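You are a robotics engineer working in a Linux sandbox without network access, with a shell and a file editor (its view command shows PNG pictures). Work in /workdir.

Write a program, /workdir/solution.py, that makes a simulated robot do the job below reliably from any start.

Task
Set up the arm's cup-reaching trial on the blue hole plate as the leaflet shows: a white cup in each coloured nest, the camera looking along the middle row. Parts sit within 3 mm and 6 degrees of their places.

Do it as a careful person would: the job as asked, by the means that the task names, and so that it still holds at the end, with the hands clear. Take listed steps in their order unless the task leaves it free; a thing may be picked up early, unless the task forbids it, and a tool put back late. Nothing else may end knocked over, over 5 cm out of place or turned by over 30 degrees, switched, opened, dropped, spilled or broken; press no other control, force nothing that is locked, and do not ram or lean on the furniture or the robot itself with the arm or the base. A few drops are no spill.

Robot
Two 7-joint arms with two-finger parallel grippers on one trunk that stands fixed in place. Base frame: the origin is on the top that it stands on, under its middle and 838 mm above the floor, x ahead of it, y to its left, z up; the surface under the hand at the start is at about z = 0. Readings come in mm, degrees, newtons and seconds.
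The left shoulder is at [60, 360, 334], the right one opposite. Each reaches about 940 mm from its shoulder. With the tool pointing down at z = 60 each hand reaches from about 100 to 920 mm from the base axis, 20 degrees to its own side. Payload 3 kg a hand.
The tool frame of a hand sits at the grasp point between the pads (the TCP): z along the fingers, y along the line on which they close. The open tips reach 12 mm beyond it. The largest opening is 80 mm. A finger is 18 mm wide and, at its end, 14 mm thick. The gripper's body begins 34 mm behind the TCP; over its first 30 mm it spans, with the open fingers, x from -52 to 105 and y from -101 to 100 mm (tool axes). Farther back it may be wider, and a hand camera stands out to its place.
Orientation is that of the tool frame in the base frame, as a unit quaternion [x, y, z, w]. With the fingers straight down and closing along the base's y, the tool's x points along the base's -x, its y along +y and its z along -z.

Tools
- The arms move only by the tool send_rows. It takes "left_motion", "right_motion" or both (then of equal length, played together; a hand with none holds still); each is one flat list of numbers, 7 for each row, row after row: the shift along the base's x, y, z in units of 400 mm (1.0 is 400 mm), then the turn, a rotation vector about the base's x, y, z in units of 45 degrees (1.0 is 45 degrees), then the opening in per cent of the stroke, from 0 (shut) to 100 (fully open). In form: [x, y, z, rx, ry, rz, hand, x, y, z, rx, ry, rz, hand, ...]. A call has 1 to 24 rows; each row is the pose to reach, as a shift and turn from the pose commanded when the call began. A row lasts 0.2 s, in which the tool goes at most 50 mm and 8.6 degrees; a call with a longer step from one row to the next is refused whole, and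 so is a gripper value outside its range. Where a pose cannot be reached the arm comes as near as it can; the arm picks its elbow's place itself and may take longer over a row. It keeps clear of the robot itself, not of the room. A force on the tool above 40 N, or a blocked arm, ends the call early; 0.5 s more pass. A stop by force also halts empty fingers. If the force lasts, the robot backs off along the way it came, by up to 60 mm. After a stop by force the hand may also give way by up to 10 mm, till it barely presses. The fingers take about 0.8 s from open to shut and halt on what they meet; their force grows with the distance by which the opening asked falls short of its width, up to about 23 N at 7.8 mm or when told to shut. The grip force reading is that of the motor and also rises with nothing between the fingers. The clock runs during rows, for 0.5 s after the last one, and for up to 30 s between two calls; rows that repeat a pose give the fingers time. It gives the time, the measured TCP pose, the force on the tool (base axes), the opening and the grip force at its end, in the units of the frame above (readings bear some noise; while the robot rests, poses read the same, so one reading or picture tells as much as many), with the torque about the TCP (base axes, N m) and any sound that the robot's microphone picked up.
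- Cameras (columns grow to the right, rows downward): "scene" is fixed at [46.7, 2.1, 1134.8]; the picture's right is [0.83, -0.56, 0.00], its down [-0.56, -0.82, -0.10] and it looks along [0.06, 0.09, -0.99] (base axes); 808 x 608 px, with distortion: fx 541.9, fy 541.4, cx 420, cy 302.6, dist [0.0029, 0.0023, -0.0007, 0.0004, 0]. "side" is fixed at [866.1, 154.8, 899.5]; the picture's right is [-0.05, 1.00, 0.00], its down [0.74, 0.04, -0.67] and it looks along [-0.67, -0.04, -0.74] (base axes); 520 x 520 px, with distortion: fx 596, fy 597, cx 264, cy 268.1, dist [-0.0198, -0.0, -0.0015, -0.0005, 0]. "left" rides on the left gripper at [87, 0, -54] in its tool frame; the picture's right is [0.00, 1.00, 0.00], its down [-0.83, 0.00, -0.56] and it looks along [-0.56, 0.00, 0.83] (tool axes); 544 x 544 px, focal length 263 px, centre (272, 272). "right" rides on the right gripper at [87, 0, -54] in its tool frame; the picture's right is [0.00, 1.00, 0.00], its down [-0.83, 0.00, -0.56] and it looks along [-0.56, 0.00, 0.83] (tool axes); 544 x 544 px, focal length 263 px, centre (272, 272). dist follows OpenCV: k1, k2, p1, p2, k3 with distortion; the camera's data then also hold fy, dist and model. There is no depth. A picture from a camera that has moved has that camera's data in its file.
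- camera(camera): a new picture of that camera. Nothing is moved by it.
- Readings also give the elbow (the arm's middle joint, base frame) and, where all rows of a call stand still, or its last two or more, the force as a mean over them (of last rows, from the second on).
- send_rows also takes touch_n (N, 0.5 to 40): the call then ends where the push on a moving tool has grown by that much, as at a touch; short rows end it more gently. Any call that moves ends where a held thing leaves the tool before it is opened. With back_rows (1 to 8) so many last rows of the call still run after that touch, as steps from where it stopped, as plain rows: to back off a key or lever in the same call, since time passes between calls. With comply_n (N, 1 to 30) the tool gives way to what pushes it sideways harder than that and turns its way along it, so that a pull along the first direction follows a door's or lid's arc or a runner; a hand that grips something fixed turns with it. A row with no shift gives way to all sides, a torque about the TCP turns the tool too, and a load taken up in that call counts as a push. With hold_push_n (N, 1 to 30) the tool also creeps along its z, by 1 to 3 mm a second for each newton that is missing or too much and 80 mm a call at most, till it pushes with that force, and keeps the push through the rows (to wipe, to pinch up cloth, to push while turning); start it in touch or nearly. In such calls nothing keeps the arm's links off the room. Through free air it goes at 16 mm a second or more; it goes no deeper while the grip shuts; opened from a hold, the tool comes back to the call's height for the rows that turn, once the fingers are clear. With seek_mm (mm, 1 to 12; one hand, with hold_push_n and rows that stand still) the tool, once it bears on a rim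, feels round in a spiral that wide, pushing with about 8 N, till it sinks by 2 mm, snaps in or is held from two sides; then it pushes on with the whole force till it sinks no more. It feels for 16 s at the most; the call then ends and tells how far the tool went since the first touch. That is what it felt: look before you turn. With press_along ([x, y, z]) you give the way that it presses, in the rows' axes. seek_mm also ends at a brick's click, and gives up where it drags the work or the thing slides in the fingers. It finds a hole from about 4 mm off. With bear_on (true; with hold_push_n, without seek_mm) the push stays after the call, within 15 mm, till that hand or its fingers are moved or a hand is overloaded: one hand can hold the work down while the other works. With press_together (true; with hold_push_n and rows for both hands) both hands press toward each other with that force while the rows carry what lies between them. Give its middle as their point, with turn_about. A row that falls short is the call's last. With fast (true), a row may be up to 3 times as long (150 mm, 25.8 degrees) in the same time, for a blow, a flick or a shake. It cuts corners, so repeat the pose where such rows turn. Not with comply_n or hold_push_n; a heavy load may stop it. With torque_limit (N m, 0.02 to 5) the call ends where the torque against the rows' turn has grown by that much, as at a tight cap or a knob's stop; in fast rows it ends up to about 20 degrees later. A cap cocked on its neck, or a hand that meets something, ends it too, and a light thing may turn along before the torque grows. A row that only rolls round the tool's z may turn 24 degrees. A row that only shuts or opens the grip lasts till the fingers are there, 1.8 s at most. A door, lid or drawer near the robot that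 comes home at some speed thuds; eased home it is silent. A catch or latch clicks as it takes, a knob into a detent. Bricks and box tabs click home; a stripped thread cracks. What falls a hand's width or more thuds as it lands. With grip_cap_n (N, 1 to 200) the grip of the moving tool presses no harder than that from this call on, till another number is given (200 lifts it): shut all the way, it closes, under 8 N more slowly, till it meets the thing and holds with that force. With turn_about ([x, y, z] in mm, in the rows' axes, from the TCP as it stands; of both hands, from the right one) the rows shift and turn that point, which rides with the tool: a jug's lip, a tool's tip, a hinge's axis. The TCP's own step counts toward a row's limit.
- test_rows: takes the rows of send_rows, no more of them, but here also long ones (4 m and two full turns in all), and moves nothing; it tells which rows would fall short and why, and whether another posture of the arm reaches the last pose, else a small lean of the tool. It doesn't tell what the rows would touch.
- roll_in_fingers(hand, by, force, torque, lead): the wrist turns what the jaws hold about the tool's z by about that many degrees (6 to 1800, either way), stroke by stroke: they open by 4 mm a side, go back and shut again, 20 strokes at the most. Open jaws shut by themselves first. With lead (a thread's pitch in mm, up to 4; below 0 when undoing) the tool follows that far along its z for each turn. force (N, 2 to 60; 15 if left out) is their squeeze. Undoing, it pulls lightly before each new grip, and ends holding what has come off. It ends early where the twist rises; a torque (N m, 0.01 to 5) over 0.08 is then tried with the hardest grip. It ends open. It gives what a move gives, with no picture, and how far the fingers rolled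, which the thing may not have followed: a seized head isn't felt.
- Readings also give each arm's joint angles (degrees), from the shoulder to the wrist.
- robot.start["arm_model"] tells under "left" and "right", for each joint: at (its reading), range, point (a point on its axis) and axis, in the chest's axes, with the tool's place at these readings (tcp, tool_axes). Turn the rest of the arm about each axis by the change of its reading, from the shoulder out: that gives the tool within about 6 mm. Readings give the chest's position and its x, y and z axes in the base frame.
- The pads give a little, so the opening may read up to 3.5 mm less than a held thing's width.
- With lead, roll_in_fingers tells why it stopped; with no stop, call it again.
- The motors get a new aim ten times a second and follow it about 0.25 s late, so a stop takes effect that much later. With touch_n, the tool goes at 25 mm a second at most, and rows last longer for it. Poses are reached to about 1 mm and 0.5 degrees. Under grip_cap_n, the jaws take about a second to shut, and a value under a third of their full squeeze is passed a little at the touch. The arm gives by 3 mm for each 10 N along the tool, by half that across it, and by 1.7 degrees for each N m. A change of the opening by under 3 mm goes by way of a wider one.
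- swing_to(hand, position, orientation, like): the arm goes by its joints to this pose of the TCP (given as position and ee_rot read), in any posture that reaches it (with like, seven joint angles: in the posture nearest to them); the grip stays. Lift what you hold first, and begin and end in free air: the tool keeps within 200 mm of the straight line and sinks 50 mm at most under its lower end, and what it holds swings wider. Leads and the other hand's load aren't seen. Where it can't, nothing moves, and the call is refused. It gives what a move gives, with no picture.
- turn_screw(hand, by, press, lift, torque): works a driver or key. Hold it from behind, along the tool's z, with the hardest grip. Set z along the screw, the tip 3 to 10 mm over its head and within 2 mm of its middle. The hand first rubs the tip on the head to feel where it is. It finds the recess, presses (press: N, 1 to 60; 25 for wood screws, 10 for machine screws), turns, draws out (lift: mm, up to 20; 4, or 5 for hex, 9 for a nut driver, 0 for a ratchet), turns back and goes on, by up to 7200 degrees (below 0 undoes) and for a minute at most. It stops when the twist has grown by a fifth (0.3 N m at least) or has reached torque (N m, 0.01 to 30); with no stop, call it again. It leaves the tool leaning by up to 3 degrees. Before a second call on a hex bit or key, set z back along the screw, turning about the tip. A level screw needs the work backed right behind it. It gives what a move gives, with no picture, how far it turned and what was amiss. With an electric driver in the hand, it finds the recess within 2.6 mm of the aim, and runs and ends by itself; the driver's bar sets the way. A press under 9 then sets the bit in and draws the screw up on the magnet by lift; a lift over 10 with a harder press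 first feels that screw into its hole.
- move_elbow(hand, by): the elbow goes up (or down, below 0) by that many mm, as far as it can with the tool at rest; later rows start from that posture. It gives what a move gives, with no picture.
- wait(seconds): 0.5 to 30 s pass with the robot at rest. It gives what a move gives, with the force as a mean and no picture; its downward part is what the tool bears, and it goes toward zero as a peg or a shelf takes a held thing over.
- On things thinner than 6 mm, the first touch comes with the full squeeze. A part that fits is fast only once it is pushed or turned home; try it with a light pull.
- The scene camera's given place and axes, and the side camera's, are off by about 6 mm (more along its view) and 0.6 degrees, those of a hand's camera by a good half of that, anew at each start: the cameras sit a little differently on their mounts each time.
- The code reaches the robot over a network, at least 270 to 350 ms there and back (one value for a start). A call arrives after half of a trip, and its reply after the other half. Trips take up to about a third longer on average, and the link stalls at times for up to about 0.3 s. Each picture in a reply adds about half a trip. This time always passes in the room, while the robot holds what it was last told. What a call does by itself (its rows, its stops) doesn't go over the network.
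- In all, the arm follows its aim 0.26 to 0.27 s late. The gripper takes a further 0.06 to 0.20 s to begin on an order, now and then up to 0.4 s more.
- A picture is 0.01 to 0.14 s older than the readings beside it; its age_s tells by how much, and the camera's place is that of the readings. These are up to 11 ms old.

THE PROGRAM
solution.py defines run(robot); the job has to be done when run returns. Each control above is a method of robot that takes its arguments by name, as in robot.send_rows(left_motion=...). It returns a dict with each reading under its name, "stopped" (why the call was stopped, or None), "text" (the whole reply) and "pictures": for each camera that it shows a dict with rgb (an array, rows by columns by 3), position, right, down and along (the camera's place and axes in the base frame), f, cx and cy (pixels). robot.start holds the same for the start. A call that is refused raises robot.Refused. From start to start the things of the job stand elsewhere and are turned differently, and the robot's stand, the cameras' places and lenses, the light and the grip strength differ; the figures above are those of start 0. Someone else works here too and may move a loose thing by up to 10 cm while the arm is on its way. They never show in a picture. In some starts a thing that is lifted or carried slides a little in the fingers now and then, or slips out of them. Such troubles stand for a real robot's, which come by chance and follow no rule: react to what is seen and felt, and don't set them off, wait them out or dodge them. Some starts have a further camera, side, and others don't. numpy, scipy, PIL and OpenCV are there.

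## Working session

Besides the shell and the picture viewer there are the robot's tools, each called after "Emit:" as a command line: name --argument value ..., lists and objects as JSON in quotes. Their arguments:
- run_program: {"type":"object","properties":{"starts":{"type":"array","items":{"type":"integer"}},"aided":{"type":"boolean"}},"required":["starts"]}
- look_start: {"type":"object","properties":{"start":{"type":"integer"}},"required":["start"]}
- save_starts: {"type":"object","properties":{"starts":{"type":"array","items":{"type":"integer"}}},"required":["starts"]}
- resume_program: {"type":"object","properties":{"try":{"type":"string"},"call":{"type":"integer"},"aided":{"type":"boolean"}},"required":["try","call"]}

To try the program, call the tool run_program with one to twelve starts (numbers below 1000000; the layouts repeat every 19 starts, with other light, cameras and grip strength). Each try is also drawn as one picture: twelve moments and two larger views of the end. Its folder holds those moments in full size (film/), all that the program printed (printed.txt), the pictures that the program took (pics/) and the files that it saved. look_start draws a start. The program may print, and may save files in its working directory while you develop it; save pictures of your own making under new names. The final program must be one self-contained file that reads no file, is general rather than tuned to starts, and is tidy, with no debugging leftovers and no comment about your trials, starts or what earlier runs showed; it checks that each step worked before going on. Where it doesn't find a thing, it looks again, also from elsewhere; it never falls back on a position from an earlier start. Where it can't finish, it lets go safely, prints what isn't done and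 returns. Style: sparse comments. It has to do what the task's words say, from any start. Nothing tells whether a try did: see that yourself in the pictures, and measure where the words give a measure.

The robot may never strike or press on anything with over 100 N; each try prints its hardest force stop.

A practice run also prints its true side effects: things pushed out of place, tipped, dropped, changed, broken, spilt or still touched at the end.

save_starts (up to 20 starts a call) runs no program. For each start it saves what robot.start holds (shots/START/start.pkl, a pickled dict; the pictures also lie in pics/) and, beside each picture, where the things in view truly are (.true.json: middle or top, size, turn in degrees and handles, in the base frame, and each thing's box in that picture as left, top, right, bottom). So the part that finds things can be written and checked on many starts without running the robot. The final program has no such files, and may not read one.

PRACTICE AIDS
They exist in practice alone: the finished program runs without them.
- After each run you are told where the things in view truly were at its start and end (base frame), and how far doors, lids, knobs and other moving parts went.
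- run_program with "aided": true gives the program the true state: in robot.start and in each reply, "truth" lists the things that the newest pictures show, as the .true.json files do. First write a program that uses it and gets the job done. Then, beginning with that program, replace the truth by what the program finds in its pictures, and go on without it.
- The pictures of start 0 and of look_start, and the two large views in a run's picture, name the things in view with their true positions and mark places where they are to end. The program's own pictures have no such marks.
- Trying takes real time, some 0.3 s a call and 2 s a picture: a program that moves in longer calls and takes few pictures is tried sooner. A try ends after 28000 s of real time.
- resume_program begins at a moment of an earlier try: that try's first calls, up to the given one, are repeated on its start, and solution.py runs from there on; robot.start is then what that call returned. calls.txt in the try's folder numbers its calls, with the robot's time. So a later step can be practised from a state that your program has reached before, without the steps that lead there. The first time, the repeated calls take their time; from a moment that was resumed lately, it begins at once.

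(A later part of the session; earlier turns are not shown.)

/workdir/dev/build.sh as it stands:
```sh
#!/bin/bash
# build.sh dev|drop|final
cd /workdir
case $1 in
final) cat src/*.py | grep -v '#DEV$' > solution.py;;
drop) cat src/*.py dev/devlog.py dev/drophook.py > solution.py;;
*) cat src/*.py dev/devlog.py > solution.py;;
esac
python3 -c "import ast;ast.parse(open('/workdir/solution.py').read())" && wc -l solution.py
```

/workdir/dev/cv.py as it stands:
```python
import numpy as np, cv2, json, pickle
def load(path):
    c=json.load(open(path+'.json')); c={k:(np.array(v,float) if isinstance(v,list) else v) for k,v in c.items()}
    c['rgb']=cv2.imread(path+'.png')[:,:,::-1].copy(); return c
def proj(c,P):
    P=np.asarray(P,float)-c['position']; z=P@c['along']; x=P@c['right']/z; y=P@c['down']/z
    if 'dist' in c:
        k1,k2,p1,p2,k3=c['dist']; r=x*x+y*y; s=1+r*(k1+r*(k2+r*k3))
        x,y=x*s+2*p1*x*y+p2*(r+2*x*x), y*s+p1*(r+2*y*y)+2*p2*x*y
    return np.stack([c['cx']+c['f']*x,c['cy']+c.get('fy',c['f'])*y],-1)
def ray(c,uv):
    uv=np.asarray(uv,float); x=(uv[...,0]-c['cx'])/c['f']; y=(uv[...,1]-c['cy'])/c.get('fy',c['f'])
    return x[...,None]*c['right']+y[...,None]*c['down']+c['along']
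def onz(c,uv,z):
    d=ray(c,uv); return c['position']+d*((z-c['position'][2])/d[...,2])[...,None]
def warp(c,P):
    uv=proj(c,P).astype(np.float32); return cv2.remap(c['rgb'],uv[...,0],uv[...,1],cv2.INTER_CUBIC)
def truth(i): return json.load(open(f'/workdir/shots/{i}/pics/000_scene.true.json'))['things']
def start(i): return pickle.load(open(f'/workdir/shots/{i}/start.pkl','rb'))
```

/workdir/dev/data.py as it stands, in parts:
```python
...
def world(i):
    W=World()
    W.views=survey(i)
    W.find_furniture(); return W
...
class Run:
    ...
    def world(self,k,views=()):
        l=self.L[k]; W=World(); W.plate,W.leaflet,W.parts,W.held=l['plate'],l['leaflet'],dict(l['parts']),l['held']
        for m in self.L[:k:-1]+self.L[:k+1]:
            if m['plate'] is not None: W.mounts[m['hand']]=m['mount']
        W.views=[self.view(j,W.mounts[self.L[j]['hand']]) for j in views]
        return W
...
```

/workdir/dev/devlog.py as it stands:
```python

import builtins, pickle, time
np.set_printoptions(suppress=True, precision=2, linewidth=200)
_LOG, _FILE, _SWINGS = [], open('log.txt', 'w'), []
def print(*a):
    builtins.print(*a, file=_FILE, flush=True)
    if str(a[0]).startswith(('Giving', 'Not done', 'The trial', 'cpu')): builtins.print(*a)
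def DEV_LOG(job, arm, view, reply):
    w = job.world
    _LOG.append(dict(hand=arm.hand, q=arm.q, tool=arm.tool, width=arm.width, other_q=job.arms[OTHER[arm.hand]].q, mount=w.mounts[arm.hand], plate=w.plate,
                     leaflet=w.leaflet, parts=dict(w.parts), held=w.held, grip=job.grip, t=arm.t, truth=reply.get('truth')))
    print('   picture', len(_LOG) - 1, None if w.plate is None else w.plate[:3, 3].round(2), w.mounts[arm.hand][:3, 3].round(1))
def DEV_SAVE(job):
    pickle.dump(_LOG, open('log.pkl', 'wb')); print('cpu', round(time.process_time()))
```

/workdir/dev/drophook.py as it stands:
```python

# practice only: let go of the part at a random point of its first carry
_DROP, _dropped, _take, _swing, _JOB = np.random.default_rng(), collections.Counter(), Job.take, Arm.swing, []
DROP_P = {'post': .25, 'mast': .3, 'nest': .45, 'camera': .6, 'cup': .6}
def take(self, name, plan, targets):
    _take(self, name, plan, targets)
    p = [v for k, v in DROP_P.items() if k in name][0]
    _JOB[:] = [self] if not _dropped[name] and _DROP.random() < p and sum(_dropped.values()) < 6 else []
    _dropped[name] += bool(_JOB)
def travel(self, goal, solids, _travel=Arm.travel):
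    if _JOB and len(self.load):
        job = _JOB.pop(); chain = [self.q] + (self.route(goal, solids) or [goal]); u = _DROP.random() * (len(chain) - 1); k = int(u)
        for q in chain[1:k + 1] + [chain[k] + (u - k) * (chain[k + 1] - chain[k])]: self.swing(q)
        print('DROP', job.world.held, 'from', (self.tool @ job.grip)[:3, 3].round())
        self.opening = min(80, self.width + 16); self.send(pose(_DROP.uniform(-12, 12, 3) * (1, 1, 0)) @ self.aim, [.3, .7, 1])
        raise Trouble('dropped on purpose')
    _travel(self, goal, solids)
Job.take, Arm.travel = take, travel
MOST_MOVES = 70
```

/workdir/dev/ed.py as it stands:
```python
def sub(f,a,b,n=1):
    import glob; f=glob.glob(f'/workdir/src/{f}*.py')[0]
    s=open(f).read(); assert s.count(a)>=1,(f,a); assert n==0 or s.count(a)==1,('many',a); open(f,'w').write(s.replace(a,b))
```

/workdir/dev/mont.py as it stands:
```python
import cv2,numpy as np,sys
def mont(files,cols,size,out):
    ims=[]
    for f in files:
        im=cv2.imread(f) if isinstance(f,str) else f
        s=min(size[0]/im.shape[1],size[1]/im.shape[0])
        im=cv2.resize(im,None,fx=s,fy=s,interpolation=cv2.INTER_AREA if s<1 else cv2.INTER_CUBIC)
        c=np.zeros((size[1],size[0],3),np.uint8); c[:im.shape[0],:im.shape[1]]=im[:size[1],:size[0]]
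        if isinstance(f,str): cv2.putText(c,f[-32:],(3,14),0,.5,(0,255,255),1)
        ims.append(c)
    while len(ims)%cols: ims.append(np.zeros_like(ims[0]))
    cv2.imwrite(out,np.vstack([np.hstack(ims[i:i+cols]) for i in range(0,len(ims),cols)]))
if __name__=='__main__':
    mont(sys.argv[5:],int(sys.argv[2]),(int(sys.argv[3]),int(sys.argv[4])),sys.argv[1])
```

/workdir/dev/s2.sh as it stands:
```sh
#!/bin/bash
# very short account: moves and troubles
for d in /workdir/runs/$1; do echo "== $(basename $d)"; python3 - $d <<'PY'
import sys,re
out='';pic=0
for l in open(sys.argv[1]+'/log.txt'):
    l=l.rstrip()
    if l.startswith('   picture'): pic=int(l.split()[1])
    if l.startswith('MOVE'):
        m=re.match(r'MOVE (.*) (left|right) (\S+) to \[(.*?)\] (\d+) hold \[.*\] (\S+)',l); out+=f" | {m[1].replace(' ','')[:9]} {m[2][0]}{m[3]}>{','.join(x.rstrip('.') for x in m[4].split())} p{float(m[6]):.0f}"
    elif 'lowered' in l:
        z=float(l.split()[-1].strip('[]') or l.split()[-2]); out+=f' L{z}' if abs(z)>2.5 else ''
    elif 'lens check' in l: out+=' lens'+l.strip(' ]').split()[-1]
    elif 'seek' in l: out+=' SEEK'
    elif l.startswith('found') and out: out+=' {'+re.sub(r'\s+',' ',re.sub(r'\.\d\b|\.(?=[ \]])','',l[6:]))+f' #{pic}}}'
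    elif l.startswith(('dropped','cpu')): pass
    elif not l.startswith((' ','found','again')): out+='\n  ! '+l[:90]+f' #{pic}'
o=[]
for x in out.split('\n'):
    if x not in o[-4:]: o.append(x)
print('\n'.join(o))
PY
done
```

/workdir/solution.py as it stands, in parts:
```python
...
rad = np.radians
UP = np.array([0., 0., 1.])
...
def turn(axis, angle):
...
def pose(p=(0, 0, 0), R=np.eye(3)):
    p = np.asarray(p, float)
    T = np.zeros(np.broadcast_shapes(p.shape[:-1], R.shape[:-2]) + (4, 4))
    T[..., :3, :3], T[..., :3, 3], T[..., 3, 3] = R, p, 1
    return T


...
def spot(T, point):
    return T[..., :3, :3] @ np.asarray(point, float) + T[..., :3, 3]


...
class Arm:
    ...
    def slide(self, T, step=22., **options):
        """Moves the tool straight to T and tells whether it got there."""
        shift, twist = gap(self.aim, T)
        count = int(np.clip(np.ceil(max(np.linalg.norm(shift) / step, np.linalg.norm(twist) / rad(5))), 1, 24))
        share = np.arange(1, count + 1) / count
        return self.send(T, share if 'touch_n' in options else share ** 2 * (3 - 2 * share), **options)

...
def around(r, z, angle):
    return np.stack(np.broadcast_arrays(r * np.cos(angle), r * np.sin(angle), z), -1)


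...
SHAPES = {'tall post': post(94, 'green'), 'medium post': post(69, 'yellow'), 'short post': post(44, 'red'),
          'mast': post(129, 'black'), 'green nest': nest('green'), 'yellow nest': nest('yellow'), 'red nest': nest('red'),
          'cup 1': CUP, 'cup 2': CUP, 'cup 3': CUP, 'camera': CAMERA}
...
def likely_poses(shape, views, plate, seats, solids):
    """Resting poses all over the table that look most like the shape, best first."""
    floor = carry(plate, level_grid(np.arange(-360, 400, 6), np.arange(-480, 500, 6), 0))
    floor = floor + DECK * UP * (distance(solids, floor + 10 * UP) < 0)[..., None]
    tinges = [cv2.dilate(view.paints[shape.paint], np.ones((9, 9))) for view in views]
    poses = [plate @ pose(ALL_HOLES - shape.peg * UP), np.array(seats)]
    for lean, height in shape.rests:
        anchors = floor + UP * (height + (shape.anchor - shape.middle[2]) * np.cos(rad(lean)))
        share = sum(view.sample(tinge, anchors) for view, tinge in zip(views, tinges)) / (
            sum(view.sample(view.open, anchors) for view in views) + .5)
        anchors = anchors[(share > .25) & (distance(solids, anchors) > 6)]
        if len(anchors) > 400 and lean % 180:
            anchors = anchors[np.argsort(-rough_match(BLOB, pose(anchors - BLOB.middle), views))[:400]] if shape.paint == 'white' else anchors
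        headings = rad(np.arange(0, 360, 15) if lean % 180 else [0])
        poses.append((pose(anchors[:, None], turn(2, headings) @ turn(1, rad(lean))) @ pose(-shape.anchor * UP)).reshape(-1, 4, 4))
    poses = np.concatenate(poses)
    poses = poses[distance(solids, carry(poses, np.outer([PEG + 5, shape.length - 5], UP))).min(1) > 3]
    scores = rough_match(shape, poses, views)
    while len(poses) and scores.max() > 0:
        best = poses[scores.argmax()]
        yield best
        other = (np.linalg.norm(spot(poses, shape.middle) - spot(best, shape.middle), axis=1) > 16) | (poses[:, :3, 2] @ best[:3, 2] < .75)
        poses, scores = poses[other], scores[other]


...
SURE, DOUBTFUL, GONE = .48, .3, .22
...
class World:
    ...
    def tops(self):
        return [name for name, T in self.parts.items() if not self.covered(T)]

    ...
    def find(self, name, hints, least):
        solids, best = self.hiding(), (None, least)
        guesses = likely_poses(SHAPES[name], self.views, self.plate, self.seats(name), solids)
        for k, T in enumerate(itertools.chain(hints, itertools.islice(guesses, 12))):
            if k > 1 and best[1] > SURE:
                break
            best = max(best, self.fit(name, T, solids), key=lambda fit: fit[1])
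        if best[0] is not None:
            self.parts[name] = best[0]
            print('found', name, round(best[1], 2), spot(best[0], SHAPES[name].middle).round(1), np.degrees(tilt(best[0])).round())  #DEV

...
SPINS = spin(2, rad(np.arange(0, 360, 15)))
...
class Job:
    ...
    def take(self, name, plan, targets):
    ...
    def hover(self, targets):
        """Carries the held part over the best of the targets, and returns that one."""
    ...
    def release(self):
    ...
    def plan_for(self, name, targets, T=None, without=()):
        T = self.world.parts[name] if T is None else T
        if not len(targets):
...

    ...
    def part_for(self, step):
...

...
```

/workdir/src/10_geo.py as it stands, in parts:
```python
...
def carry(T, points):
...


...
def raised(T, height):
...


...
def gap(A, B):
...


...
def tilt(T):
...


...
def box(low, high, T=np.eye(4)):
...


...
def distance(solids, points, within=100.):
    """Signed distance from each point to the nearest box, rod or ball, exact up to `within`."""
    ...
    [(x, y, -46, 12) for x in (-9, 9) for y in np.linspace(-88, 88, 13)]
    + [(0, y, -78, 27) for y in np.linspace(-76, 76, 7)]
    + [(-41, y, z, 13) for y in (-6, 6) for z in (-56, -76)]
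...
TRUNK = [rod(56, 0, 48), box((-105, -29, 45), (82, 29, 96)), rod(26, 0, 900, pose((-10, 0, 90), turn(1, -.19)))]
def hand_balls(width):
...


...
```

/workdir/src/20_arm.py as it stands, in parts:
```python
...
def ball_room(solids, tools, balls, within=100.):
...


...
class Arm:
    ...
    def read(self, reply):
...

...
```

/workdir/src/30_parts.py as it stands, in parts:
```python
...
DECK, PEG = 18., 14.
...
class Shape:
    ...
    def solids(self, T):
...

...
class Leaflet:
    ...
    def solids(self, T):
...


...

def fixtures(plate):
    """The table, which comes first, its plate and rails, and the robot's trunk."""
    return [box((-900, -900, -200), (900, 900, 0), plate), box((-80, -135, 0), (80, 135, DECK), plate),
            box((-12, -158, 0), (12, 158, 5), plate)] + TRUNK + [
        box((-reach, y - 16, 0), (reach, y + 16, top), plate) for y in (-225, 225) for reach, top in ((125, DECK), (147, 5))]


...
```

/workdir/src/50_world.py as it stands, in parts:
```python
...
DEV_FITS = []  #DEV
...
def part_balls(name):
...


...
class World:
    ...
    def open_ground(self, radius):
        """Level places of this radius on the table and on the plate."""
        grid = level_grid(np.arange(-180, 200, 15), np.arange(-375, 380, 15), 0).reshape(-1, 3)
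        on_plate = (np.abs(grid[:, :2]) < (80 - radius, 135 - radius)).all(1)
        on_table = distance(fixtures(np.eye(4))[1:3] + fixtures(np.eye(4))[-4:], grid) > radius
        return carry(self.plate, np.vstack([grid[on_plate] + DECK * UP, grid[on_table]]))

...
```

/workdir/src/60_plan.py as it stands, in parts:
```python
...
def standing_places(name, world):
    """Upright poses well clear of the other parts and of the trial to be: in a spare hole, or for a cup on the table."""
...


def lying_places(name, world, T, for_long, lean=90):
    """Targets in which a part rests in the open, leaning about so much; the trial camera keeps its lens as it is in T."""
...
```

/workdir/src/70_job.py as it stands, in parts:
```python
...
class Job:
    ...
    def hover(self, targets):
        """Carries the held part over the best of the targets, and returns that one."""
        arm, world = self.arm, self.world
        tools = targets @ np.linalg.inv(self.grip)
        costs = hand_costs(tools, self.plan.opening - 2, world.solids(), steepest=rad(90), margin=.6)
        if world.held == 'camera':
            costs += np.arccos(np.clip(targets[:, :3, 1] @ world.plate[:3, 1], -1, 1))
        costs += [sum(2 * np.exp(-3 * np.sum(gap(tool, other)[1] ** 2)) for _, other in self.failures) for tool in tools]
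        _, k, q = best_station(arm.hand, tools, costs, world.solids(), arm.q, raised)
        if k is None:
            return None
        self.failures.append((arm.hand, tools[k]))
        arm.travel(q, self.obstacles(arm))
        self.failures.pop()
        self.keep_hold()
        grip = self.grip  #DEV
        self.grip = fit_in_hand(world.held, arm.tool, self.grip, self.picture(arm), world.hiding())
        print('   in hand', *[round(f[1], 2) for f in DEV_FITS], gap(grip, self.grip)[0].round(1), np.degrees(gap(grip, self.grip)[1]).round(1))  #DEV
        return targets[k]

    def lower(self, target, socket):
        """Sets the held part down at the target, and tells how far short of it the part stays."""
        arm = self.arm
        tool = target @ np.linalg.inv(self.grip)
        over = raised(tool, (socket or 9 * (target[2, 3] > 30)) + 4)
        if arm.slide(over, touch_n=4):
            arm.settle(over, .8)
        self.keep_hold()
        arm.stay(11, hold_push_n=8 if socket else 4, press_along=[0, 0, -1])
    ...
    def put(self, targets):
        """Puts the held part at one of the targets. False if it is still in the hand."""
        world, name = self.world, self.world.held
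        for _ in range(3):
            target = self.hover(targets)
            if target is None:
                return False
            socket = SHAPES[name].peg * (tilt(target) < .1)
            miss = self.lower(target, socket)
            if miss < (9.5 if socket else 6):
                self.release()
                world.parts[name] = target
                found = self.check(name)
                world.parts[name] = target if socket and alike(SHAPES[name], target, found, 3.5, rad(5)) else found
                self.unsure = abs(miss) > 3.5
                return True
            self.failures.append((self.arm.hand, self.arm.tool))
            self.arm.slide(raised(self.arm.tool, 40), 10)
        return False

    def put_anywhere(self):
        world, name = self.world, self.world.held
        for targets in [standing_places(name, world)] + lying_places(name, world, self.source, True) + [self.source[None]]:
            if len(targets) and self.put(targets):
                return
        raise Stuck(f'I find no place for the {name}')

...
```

View /workdir/dev/m1.png

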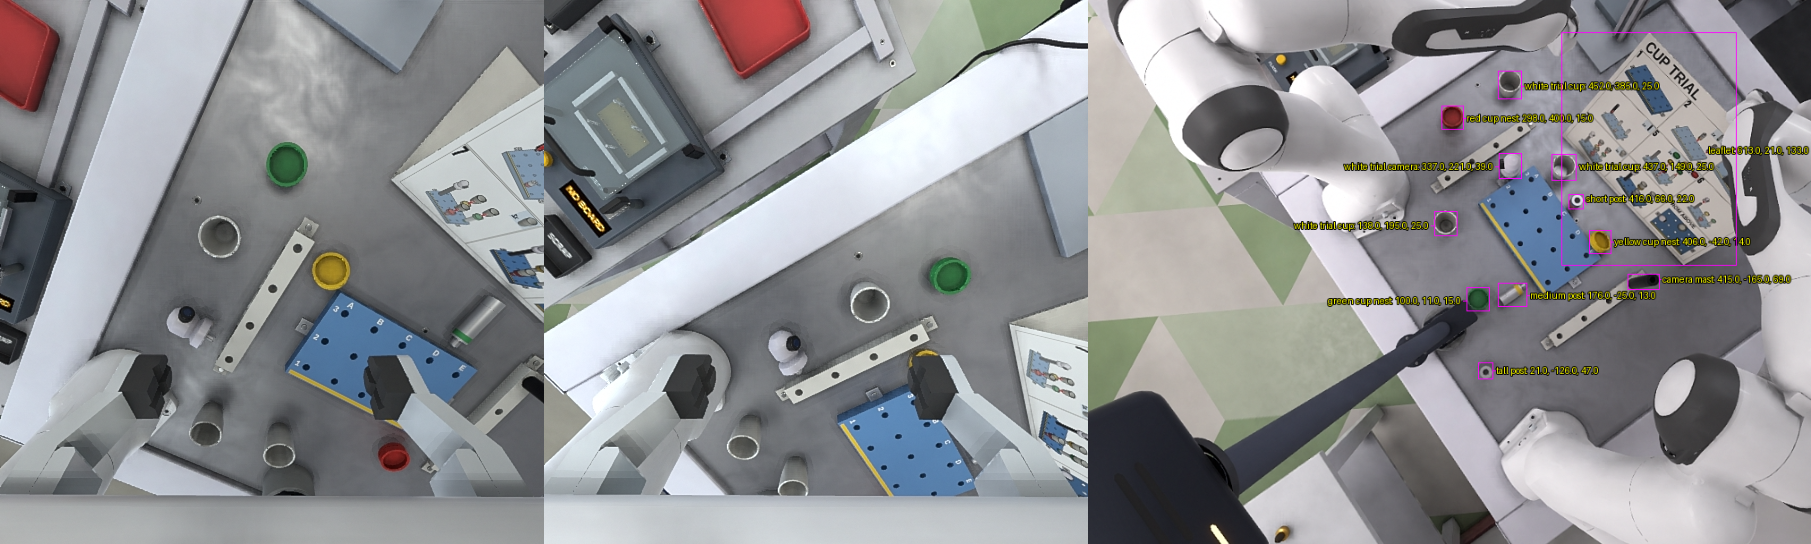

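```bash
cd /workdir/dev; export OMP_NUM_THREADS=1 OPENBLAS_NUM_THREADS=1; python3 - <<'E'
from ed import sub
s=open('/workdir/src/30_parts.py').read()
a=s.index('def fixtures(plate)')
s=s[:a]+'''def fittings(plate):
    """The plate and the two rails with their tabs, and the table's rim."""
    return ([box((-80, -135, 0), (80, 135, DECK), plate), box((-12, -158, 0), (12, 158, 5), plate)]
            + [box((-reach, y - 16, 0), (reach, y + 16, top), plate) for y in (-225, 225) for reach, top in ((125, DECK), (147, 5))]
            + [box((-460, y, 0), (900, y + 100, 9), plate) for y in (-580, 420)] + [box((-460, -580, 0), (-360, 520, 9), plate)])


def fixtures(plate):
    """The table, which comes first, its fittings, and the robot's trunk."""
    return [box((-900, -900, -200), (900, 900, 0), plate)] + fittings(plate) + TRUNK


def walls(plate, ahead=385):
    """The cell's frame and its camera's foot behind the leaflet, the bench to the left, and the bounds to either side."""
    return [box((ahead, -900, 0), (900, 900, 1500), plate), box((345, 220, 0), (900, 430, 60), plate),
            box((-900, 560, 0), (900, 1200, 190), plate), box((-900, 730, 0), (900, 1200, 1500), plate),
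            box((-900, -1200, 0), (900, -745, 1500), plate)]
'''
open('/workdir/src/30_parts.py','w').write(s)
sub('50',"distance(fixtures(np.eye(4))[1:3] + fixtures(np.eye(4))[-4:], grid) > radius","distance(fittings(np.eye(4)), grid) > radius")
sub('10',"""    + [(0, y, -78, 27)""","""    + [(x, y, -38, 4) for x in (-15, 15) for y in (-96, 96)] + [(0, y, -78, 27)""")
sub('70','''        print('   in hand', *[round(f[1], 2) for f in DEV_FITS], gap(grip, self.grip)[0].round(1), np.degrees(gap(grip, self.grip)[1]).round(1))  #DEV
        return targets[k]
''','''        print('   in hand', *[round(f[1], 2) for f in DEV_FITS], gap(grip, self.grip)[0].round(1), np.degrees(gap(grip, self.grip)[1]).round(1))  #DEV
        return targets[k] if tilt(targets[k]) < .1 else self.laid_down(tools[k], targets[k])

    def laid_down(self, tool, target):
        """Where the held part comes to lie if the hand keeps its planned turn, however the part has moved in it."""
        T, points = tool @ self.grip, part_balls(self.world.held)[:, :3]
        return raised(T, max(carry(target, points)[:, 2].min() - carry(T, points)[:, 2].min(), 1 - self.hand_room(T)))

    def hand_room(self, target):
        return ball_room(self.world.solids(), target @ np.linalg.inv(self.grip), hand_balls(self.plan.opening - 2))
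''')
sub('70','''                return False
            socket''','''                return False
            if self.hand_room(target) < .3:
                continue
            socket''')
sub('70','''        for targets in [standing_places(name, world)] + lying_places(name, world, self.source, True) + [self.source[None]]:''',
'''        as_taken = self.taken_at @ self.grip
        as_taken = raised(as_taken, self.source[2, 3] - as_taken[2, 3] + 3)
        for targets in [standing_places(name, world), *lying_places(name, world, as_taken, True), self.source[None], as_taken[None]]:''')
E
grep -n "source" ../src/70_job.py
```

```text
23:        self.grip = self.plan = self.source = self.targets = None
160:        world.held, self.source = name, world.parts.pop(name)
267:        as_taken = raised(as_taken, self.source[2, 3] - as_taken[2, 3] + 3)
268:        for targets in [standing_places(name, world), *lying_places(name, world, as_taken, True), self.source[None], as_taken[None]]:
```

```bash
cd /workdir/dev; export OMP_NUM_THREADS=1 OPENBLAS_NUM_THREADS=1; python3 - <<'E'
from ed import sub
sub('70','''        as_taken = self.taken_at @ self.grip
        as_taken = raised(as_taken, self.source[2, 3] - as_taken[2, 3] + 3)
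        for targets in [standing_places(name, world), *lying_places(name, world, as_taken, True), self.source[None], as_taken[None]]:''',
'''        tool, T = self.source
        back = self.laid_down(tool, T)
        for targets in [standing_places(name, world), *lying_places(name, world, back, True), T[None], back[None]]:''')
sub('70',"world.held, self.source = name, world.parts.pop(name)","world.held, self.source = name, (tool, world.parts.pop(name))")
E
cat > simall.sh <<'E'
#!/bin/bash
cd /workdir/dev; export OMP_NUM_THREADS=1 OPENBLAS_NUM_THREADS=1
(timeout 1500 python3 sim.py 0 1 2 3 4 5 6 7 8 9 > /tmp/a.txt 2>&1 & timeout 1500 python3 sim.py 10 11 12 13 14 15 16 17 18 > /tmp/b.txt 2>&1; wait); cat /tmp/a.txt /tmp/b.txt | cut -c1-260
E
chmod +x simall.sh; ./simall.sh
```

```text
0 ok 340s cpu 44 tp:l1.9 mp:l2.9*90 mp:l6.4 sp:l1.5 mm:l1.3 rn:r3.2 yn:r3.5 gn:r3.0 cc:r2.6 cc:r1.0 c2:r1.0 c3:r1.1 c1:l1.8 []
1 ok 314s cpu 48 sp:l1.5*0 tp:l1.2 mp:l1.1 sp:l1.5 mm:l1.3 rn:l2.4 yn:l3.3 gn:l2.5 cc:r3.1 c3:r1.1 c2:r1.4 c1:r1.6 []
2 ok 285s cpu 41 tp:l1.0 mp:l0.4 sp:l1.7 mm:l1.2 rn:r2.5 yn:r2.7 gn:r2.3 cc:r1.3 c3:r2.5 c2:r1.4 c1:r1.7 []
3 ok 334s cpu 46 tp:l1.1 mp:r4.0 sp:l4.4 mm:l2.5 yn:l4.7 rn:r2.9 gn:l3.3 cc:r3.9 c2:r1.5 c3:r2.2 c1:r1.7 []
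4 ok 293s cpu 38 tp:r6.3 mp:r1.2 sp:r1.8 mm:r1.2 rn:r2.7 yn:l2.1 gn:l4.1 cc:l1.7 c2:l1.5 c3:l1.6 c1:l1.8 []
5 ok 323s cpu 42 tp:l1.5 mp:l0.5 sp:l1.4 rn:l2.9*0 mm:l1.3 rn:r2.6 yn:r1.5 cc:r1.3*0 gn:r2.4 cc:r1.3 c2:r1.2 c3:r1.9 c1:r1.7 []
6 ok 295s cpu 32 tp:r2.1 mp:l3.4 sp:l1.2 mm:l1.3 rn:l2.2 yn:l1.8 gn:r3.4 cc:r2.1 c3:r1.2 c1:r1.5 c2:r1.3 []
7 ok 301s cpu 36 tp:l1.1 mp:l1.1 sp:l1.4 mm:l1.3 rn:l2.0 yn:l1.6 gn:l2.4 cc:l7.0 c3:r2.7 c2:r1.7 c1:r1.7 []
8 ok 307s cpu 26 tp:l1.2 mp:l0.6 sp:l1.9 mm:l1.2 rn:r5.3 yn:l2.2 gn:l2.4 cc:l5.6 cc:l2.1 c3:l1.3 c1:l0.7 c2:l1.2 []
9 ok 295s cpu 33 tp:l1.0 mp:l0.4 sp:l1.7 mm:l1.2 rn:l1.4 yn:r5.3 gn:r2.8 cc:r3.4 c2:r0.8 c1:r1.5 c3:r1.9 []
10 ok 351s cpu 58 tp:l1.7*90 tp:l6.0 mp:l1.4 sp:l2.7*90 sp:r7.1 mm:r1.8 rn:r3.1 yn:r1.3 gn:l2.3 cc:l1.9 c2:l1.3 c1:l1.5 c3:r2.8 []
11 ok 313s cpu 51 tp:l0.9 mp:l0.9 sp:l1.2 mm:l1.3 rn:l1.4 yn:l3.1 gn:r2.6 cc:r6.2 cc:r0.8 c2:r1.2 c3:r2.5 c1:r1.7 []
12 ok 298s cpu 38 tp:l1.1 mp:r4.5 sp:l2.3 mm:l1.2 rn:l1.4 yn:r2.3 gn:r3.0 cc:r2.1 c2:r0.9 c1:r1.5 c3:r1.5 []
13 ok 335s cpu 39 tp:l2.9*90 tp:l6.1 mp:l1.0 sp:l2.2 mm:l1.2 rn:r4.4 yn:r1.6 gn:l2.3 cc:l2.2 c3:r3.6 c1:r1.5 c2:r2.2 []
14 ok 292s cpu 37 tp:l1.4 mp:l0.4 sp:l1.1 mm:l1.2 rn:l1.4 yn:r2.7 gn:l2.3 cc:r3.2 c3:r2.7 c2:r1.5 c1:r1.7 []
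15 ok 324s cpu 46 tp:l0.9 mp:l4.0 sp:l1.6 mm:l1.3 rn:l1.4 yn:l2.7 gn:r2.4 cc:l7.5 cc:r1.8 c1:r1.2 c2:r1.1 c3:r2.1 []
16 ok 356s cpu 55 tp:l1.8*90 tp:l5.9 mp:l1.1 sp:l1.5 mm:l1.2 rn:l1.4 yn:l2.2 gn:l1.6 cc:r8.2*93 cc:r5.9 cc:r1.6 c2:r1.3 c1:r1.4 c3:r2.5 []
17 ok 282s cpu 27 tp:l1.0 mp:l0.9 sp:l1.6 mm:l1.2 rn:l1.5 yn:l2.0 gn:l1.8 cc:l7.4 c2:r2.2 c3:r1.5 c1:r1.7 []
18 ok 305s cpu 31 tp:l1.2 mp:l3.4 sp:l1.7 yn:r3.0*0 mm:r1.5 rn:r2.2 yn:r1.8 gn:r1.5 cc:r1.9 c2:r0.9 c1:l1.8 c3:l4.8 []
```

```bash
cd /workdir; dev/build.sh dev; for r in 017_start17 017_start18; do grep camera runs/$r/calls.txt | sed -n 14p; done
```

```text
1792 solution.py
48 121.9 s camera
48 120.2 s camera
```

Emit:
resume_program --try "017_start17" --call 47 --aided true

```text
start 17: the simulator could not run this start; take another
```

Emit:
resume_program --try "017_start18" --call 47 --aided true

```text
start 18: the program ran to its end; ended at 874 s after 342 calls; force stops 0; side effects: none; picture: runs/020_start18/film.png
truly, at the start (base frame, mm): short post middle [165.0, -211.0, 22.0], turned -98.0 degrees; red cup nest middle [412.0, 96.0, 14.0], turned -88.0 degrees; white trial cup middle [127.0, 202.0, 25.0], turned 77.0 degrees; medium post middle [100.0, 16.0, 35.0], turned 178.0 degrees; yellow cup nest middle [207.0, 185.0, 14.0], turned -90.0 degrees; white trial cup middle [177.0, 421.0, 25.0], turned -18.0 degrees; tall post middle [414.0, -114.0, 47.0], turned -66.0 degrees; green cup nest middle [429.0, 197.0, 15.0], turned 74.0 degrees; white trial cup middle [463.0, 445.0, 25.0], turned 72.0 degrees; camera mast middle [415.0, -165.0, 69.0], turned -90.0 degrees; white trial camera middle [299.0, 360.0, 39.0], turned -96.0 degrees; leaflet middle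 [616.0, -18.0, 133.0], turned -99.0 degrees; cell camera head middle [877.0, 481.0, 123.0], turned to 0.0 degrees (shut -90.0, open 90.0); camera lead middle [802.0, 571.0, 19.0]
truly, at the end (base frame, mm): short post middle [255.0, 5.0, 26.0], turned -112.0 degrees; red cup nest middle [255.0, 5.0, 49.0], turned 175.0 degrees; white trial cup middle [256.0, 6.0, 79.0], turned 153.0 degrees; medium post middle [365.0, 60.0, 39.0], turned -127.0 degrees; yellow cup nest middle [365.0, 60.0, 74.0], turned -25.0 degrees; white trial cup middle [364.0, -50.0, 129.0], turned -123.0 degrees; tall post middle [365.0, -50.0, 51.0], turned -110.0 degrees; green cup nest middle [365.0, -50.0, 99.0], turned 73.0 degrees; white trial cup middle [365.0, 60.0, 104.0], turned -33.0 degrees; camera mast middle [310.0, 170.0, 69.0], turned -105.0 degrees; white trial camera middle [310.0, 167.0, 158.0], turned 2.0 degrees
truly, parts that move: cell camera head turns from -90 (shut) to 90 (open) degrees: 0 at the start, 0 to 0 on the way, 0 at the end; tester lid turns from 0 (shut) to 100 (open) degrees: -0 at the start, -0 to -0 on the way, -0 at the end; tester lid clamp turns from 0 (shut) to 90 (open) degrees: 90 at the start, 90 to 90 on the way, 90 at the end; cell camera lens turns from -15 (shut) to 60 (open) degrees: -0.1 at the start, -0.1 to -0.1 on the way, -0.1 at the end; flash button slides from 0 (shut) to 4 (open) mm: -0 at the start, -0 to -0 on the way, -0 at the end
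The trial is set up.
cpu 152
```

```bash
cd /workdir/dev; ls ../runs | tail -3; ./s2.sh '020*' | cut -c1-900; grep -A22 "^PUSH" ../runs/020_start18/log.txt | grep -v "swing\|picture" | cut -c1-210; grep "medium post" ../runs/020_start18/log.txt | head -8 | cut -c1-150
```

```text
018_start113
020_start18
x016_start12
== 020_start18
 | mediumpos l2.5>230,45,31 p90 | mediumpos r6.4>364,61,4 p60 | shortpost l2.6>255,5,4 p10 | yellownes r3.0>205,-164,4 p30 | mast r1.5>310,171,4 p0 | rednest r2.1>255,5,34 p30 | yellownes r1.7>365,60,59 p10
  ! the yellow nest did not come up #27 {yellow nest 0.56 [353 333 14] 0 #36} {camera 0.58 [252 403 23 ] 92 #36} | yellownes r2.4>365,60,59 p10
  ! not where expected: yellow nest #37 {yellow nest 0.66 [350 330 14] 35 #46} | yellownes l4.1>365,60,59 p30 | greennest l1.4>365,-49,84 p10
  ! the green nest did not come up #50 {green nest 0.64 [428 181 14] 34 #59} | greennest r4.2>365,-50,84 p40 | camera l11.1>271,-225,24 p100 | camera l4.9>309,170,119 p80 lens2.51 | cup2 r1.9>255,5,54 p10 | cup1 l1.8>365,60,79 p0 | cup3 l5.0>365,-50,104 p60
  ! The trial is set up. #87
found medium post 0.44 [139.   -6.7  13.4] 89.0
MOVE medium post left 2.5 to [230.  45.  31.] 2 hold [-7.  0. 25.] 90.0 open 40
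   track medium post 0.49 [0.4 0.1 0. ] <--
   track medium post 0.65 [0.7 0.3 0. ] <--
MOVE medium post right 6.4 to [364.  61.   4.] 24 hold [-6.  0. 48.] 60.0 open 40
   track medium post 0.53 [-0.5 -0.8  0. ] <--
   track medium post 0.46 [-0.4  0.   0. ] <--
   track medium post 0.56 [-0.1 -0.1  0. ] 
```

Emit:
resume_program --try "017_start17" --call 48 --aided true

```text
start 17: the program ran to its end; ended at 628 s after 233 calls; force stops 0; side effects: none; picture: runs/021_start17/film.png
truly, at the start (base frame, mm): short post middle [116.0, -60.0, 22.0], turned 61.0 degrees; red cup nest middle [413.0, 312.0, 15.0], turned -129.0 degrees; white trial cup middle [272.0, 317.0, 25.0], turned -38.0 degrees; medium post middle [443.0, -155.0, 35.0], turned -67.0 degrees; yellow cup nest middle [387.0, 399.0, 15.0], turned 156.0 degrees; white trial cup middle [117.0, 43.0, 25.0], turned 178.0 degrees; tall post middle [356.0, -159.0, 47.0], turned -15.0 degrees; green cup nest middle [418.0, 35.0, 14.0], turned 164.0 degrees; white trial cup middle [503.0, 313.0, 25.0], turned 150.0 degrees; camera mast middle [415.0, -215.0, 69.0], turned -90.0 degrees; white trial camera middle [418.0, 159.0, 24.0], turned 175.0 degrees; leaflet middle [618.0, -44.0, 133.0], turned -98.0 degrees
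truly, at the end (base frame, mm): short post middle [255.0, -45.0, 26.0], turned 62.0 degrees; red cup nest middle [255.0, -45.0, 49.0], turned -174.0 degrees; white trial cup middle [365.0, 9.0, 104.0], turned -98.0 degrees; medium post middle [365.0, 10.0, 39.0], turned -55.0 degrees; yellow cup nest middle [365.0, 10.0, 74.0], turned 81.0 degrees; white trial cup middle [255.0, -46.0, 79.0], turned -137.0 degrees; tall post middle [365.0, -100.0, 51.0], turned 30.0 degrees; green cup nest middle [365.0, -100.0, 99.0], turned 162.0 degrees; white trial cup middle [365.0, -101.0, 129.0], turned 136.0 degrees; camera mast middle [310.0, 120.0, 69.0], turned -76.0 degrees; white trial camera middle [310.0, 117.0, 158.0], turned -1.0 degrees
truly, parts that move: tester lid clamp turns from 0 (shut) to 90 (open) degrees: 90 at the start, 90 to 90 on the way, 90 at the end; tester lid turns from 0 (shut) to 100 (open) degrees: -0 at the start, -0 to -0 on the way, -0 at the end; sprung pin bed slides from 0 (shut) to 1 (open) mm: -0 at the start, -0 to -0 on the way, -0 at the end
The trial is set up.
cpu 104
```

```bash
cd /workdir/dev; ./s2.sh '021*' | cut -c1-900; grep -A12 "^PUSH" ../runs/021_start17/log.txt | cut -c1-210;  grep "medium post" ../runs/021_start17/log.txt | head -5 | cut -c1-150; grep -B7 "did not come up" ../runs/020_start18/log.txt | cut -c1-200; python3 - <<'E'
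from data import *
R=Run('020_start18')
for k in (26,27,28,29,31,33,35,36,37,38,40): print(k,round(R.L[k]['t']),[(t['name'][-8:],t['centre'],t.get('tilt')) for t in R.L[k]['truth'] if 'yellow' in t['name'] or 'trial camera' in t['name']])
E
```

```text
== 021_start17
 | mediumpos l0.7>365,10,4 p0 | shortpost l1.6>255,-45,4 p10 | mast l1.2>310,120,4 p0 | rednest l1.5>255,-45,34 p0 | yellownes l2.0>365,10,59 p10 | greennest l1.8>365,-100,84 p10
  ! the green nest did not come up #24 {green nest 0.61 [423 39 15] 36 #33} | greennest r3.5>365,-100,84 p10 | camera r6.5>310,120,119 p80 lens62.49 | camera r1.5>310,120,119 p0 lens-1.5 | cup2 r1.3>255,-45,54 p20 | cup3 r1.5>365,10,79 p10 | cup1 r1.7>365,-100,104 p10
  ! The trial is set up. #62
found medium post 0.58 [406.2 -75.1  34.5] 0.0
MOVE medium post left 0.7 to [365.  10.   4.] 24 hold [ 0.  0. 45.] 0.0 open 40
   track medium post 0.58 [-0.1  0.3  0. ] <--
   track medium post 0.57 [ 0.  -0.1  0. ] <--
   track medium post 0.57 [ 0.3 -0.   0. ] 
  401s right rows  at [357.2 285.1  94.4] off [ 0.5 -0.4 -0. ] 0.2 w 65.8 F [0.5, 0.0, -0.1] 
   picture 27 [309.58  60.42   0.  ] [-0.2 -3.7 10.4]
   track yellow nest 0.59 [1.8 0.6 0. ] <--
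   track camera 0.5 [1.3 0.1 0. ] 
  405s right rows touch at [346.7 285.9  25.8] off [ 0.3 -0.2  0.3] 0.2 w 65.8 F [0.5, -0.6, 1.0] 
  407s right rows grip_ at [346.8 285.8  25.7] off [ 0.4 -0.3  0.2] 0.2 w 50.7 F [0.2, -0.1, -0.3] 
  410s right rows  at [347.1 286.2  86.1] off [0.7 0.1 0.6] 0.3 w 0.0 F [0.7, 0.4, 0.7] stopped in row 6 (right hand): the held thing left the tool;
the yellow nest did not come up
--
  552s left swing  at [440.3 194.7  90.3] off [ 0.5 -0.2 -0.1] 0.2 w 66.0 F [0.4, 0.4, 0.5] 
  553s left rows  at [440.4 194.7  90.2] off [ 0.6 -0.2 -0.2] 0.3 w 66.0 F [-0.6, -0.1, 0.0] 
   picture 50 [309.56  60.46   0.  ] [ 1.8 -2.6 -4.6]
   track green nest 0.53 [ 0.1 -0.4  0. ] <--
  558s left rows touch at [427.6 198.5  21.5] off [-0.5  0.8 -0. ] 0.1 w 66.0 F [-0.4, 0.2, 0.1] 
  560s left rows grip_ at [427.6 198.5  21.6] off [-0.5  0.8  0.1] 0.1 w 51.5 F [0.8, 0.6, 0.1] 
  562s left rows  at [428.2 197.1  81. ] off [ 0.1 -0.6 -0.5] 0.2 w 0.1 F [-0.2, 0.0, -0.3] stopped in row 6 (left hand): the held thing left the tool; 
the green nest did not come up
26 394 [('cup nest', [346.0, 286.0, 19.0], 0), ('l camera', [299.0, 360.0, 39.0], 0)]
27 401 [('cup nest', [346.0, 286.0, 19.0], 0), ('l camera', [299.0, 360.0, 39.0], 0)]
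28 420 [('cup nest', [351.0, 330.0, 14.0], 33), ('l camera', [252.0, 401.0, 21.0], 93)]
29 423 [('cup nest', [351.0, 330.0, 14.0], 33), ('l camera', [252.0, 401.0, 21.0], 93)]
31 430 [('cup nest', [351.0, 330.0, 14.0], 33), ('l camera', [252.0, 401.0, 21.0], 93)]
33 442 [('cup nest', [351.0, 330.0, 14.0], 33), ('l camera', [252.0, 401.0, 21.0], 93)]
35 448 [('cup nest', [351.0, 330.0, 14.0], 33), ('l camera', [252.0, 401.0, 21.0], 93)]
36 452 [('cup nest', [351.0, 330.0, 14.0], 33), ('l camera', [252.0, 401.0, 21.0], 93)]
37 474 [('cup nest', [351.0, 330.0, 14.0], 33), ('l camera', [252.0, 401.0, 21.0], 93)]
38 481 [('cup nest', [351.0, 330.0, 14.0], 33), ('l camera', [252.0, 401.0, 21.0], 93)]
40 487 [('cup nest', [351.0, 330.0, 14.0], 33), ('l camera', [252.0, 401.0, 21.0], 93)]
```

```bash
cd /workdir/dev; export OMP_NUM_THREADS=1 OPENBLAS_NUM_THREADS=1; python3 - <<'E'
from ed import sub
sub('45',"(poses[:, :3, 2] @ best[:3, 2] < .75)","(poses[:, :3, 2] @ best[:3, 2] < .87)")
sub('50',"if k > 1 and best[1] > SURE:","if k > 2 and best[1] > SURE:")
sub('50',"itertools.islice(guesses, 12)","itertools.islice(guesses, 14)")
from data import *
R=Run('020_start18'); W=R.world(37,range(28,37)); W.parts.pop('yellow nest'); W.find('yellow nest',[],.3)
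E
cat > cornerhook.py <<'E'

# practice only: first lay some parts down against an edge
_RNG, _done, _next = np.random.default_rng(), [], Job.next_move
def corner_targets(world, name):
    shape = SHAPES[name]
    lean, h = [r for r in shape.rests if 45 < r[0] < 135][-1]
    r = shape.radius + _RNG.uniform(1, 5); u = _RNG.uniform(-1, 1); s = _RNG.choice([-1, 1]); kind = _RNG.integers(5)
    x, y, a = [(s * (80 + r), 90 * u, 90), (s * (80 + r), 90 * u, 90), (70 * u, s * (209 - r), 0), (70 * u, s * (241 + r), 0), (0, 0, 0)][kind]
    p = spot(world.plate, (x, y, 0))
    if kind == 4:
        b = s * _RNG.uniform(25, 70); p = around(_RNG.uniform(110, 135), 0, rad(b)); a = b + 90
    T = pose(p + (h + 14) * UP, turn(2, rad(a + 180 * _RNG.integers(2))) @ turn(1, rad(lean))) @ pose(-shape.middle)
    return T @ SPINS[::3] if ball_room(world.solids(name), T, part_balls(name)) > 2 else []
def next_move(self, steps):
    name = self.part_for(steps[0])
    if name not in _done and len(_done) < 11 and name in self.world.tops():
        _done.append(name)
        for _ in range(6 if _RNG.random() < (.6 if 'post' in name or name == 'mast' else .3) else 0):
            targets = corner_targets(self.world, name); plan = self.plan_for(name, targets)
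            if plan.hand:
                def move():
                    self.take(name, plan, targets); target = self.hover(targets)
                    if target is not None:
                        print('CORNER', name, spot(target, SHAPES[name].middle).round()); self.unsure = True
                        self.arm.slide(target @ np.linalg.inv(self.grip), touch_n=4); self.release(); self.world.parts[name] = raised(target, -14.)
                return move
    return _next(self, steps)
Job.next_move = next_move
MOST_MOVES = 80
E
sed -i 's#^drop) .*#&\ncorner) cat src/*.py dev/devlog.py dev/cornerhook.py > solution.py;;#' build.sh; ./build.sh corner
```

```text
found yellow nest 0.65 [350.6 330.3  14.6] 35.0
1821 solution.py
```

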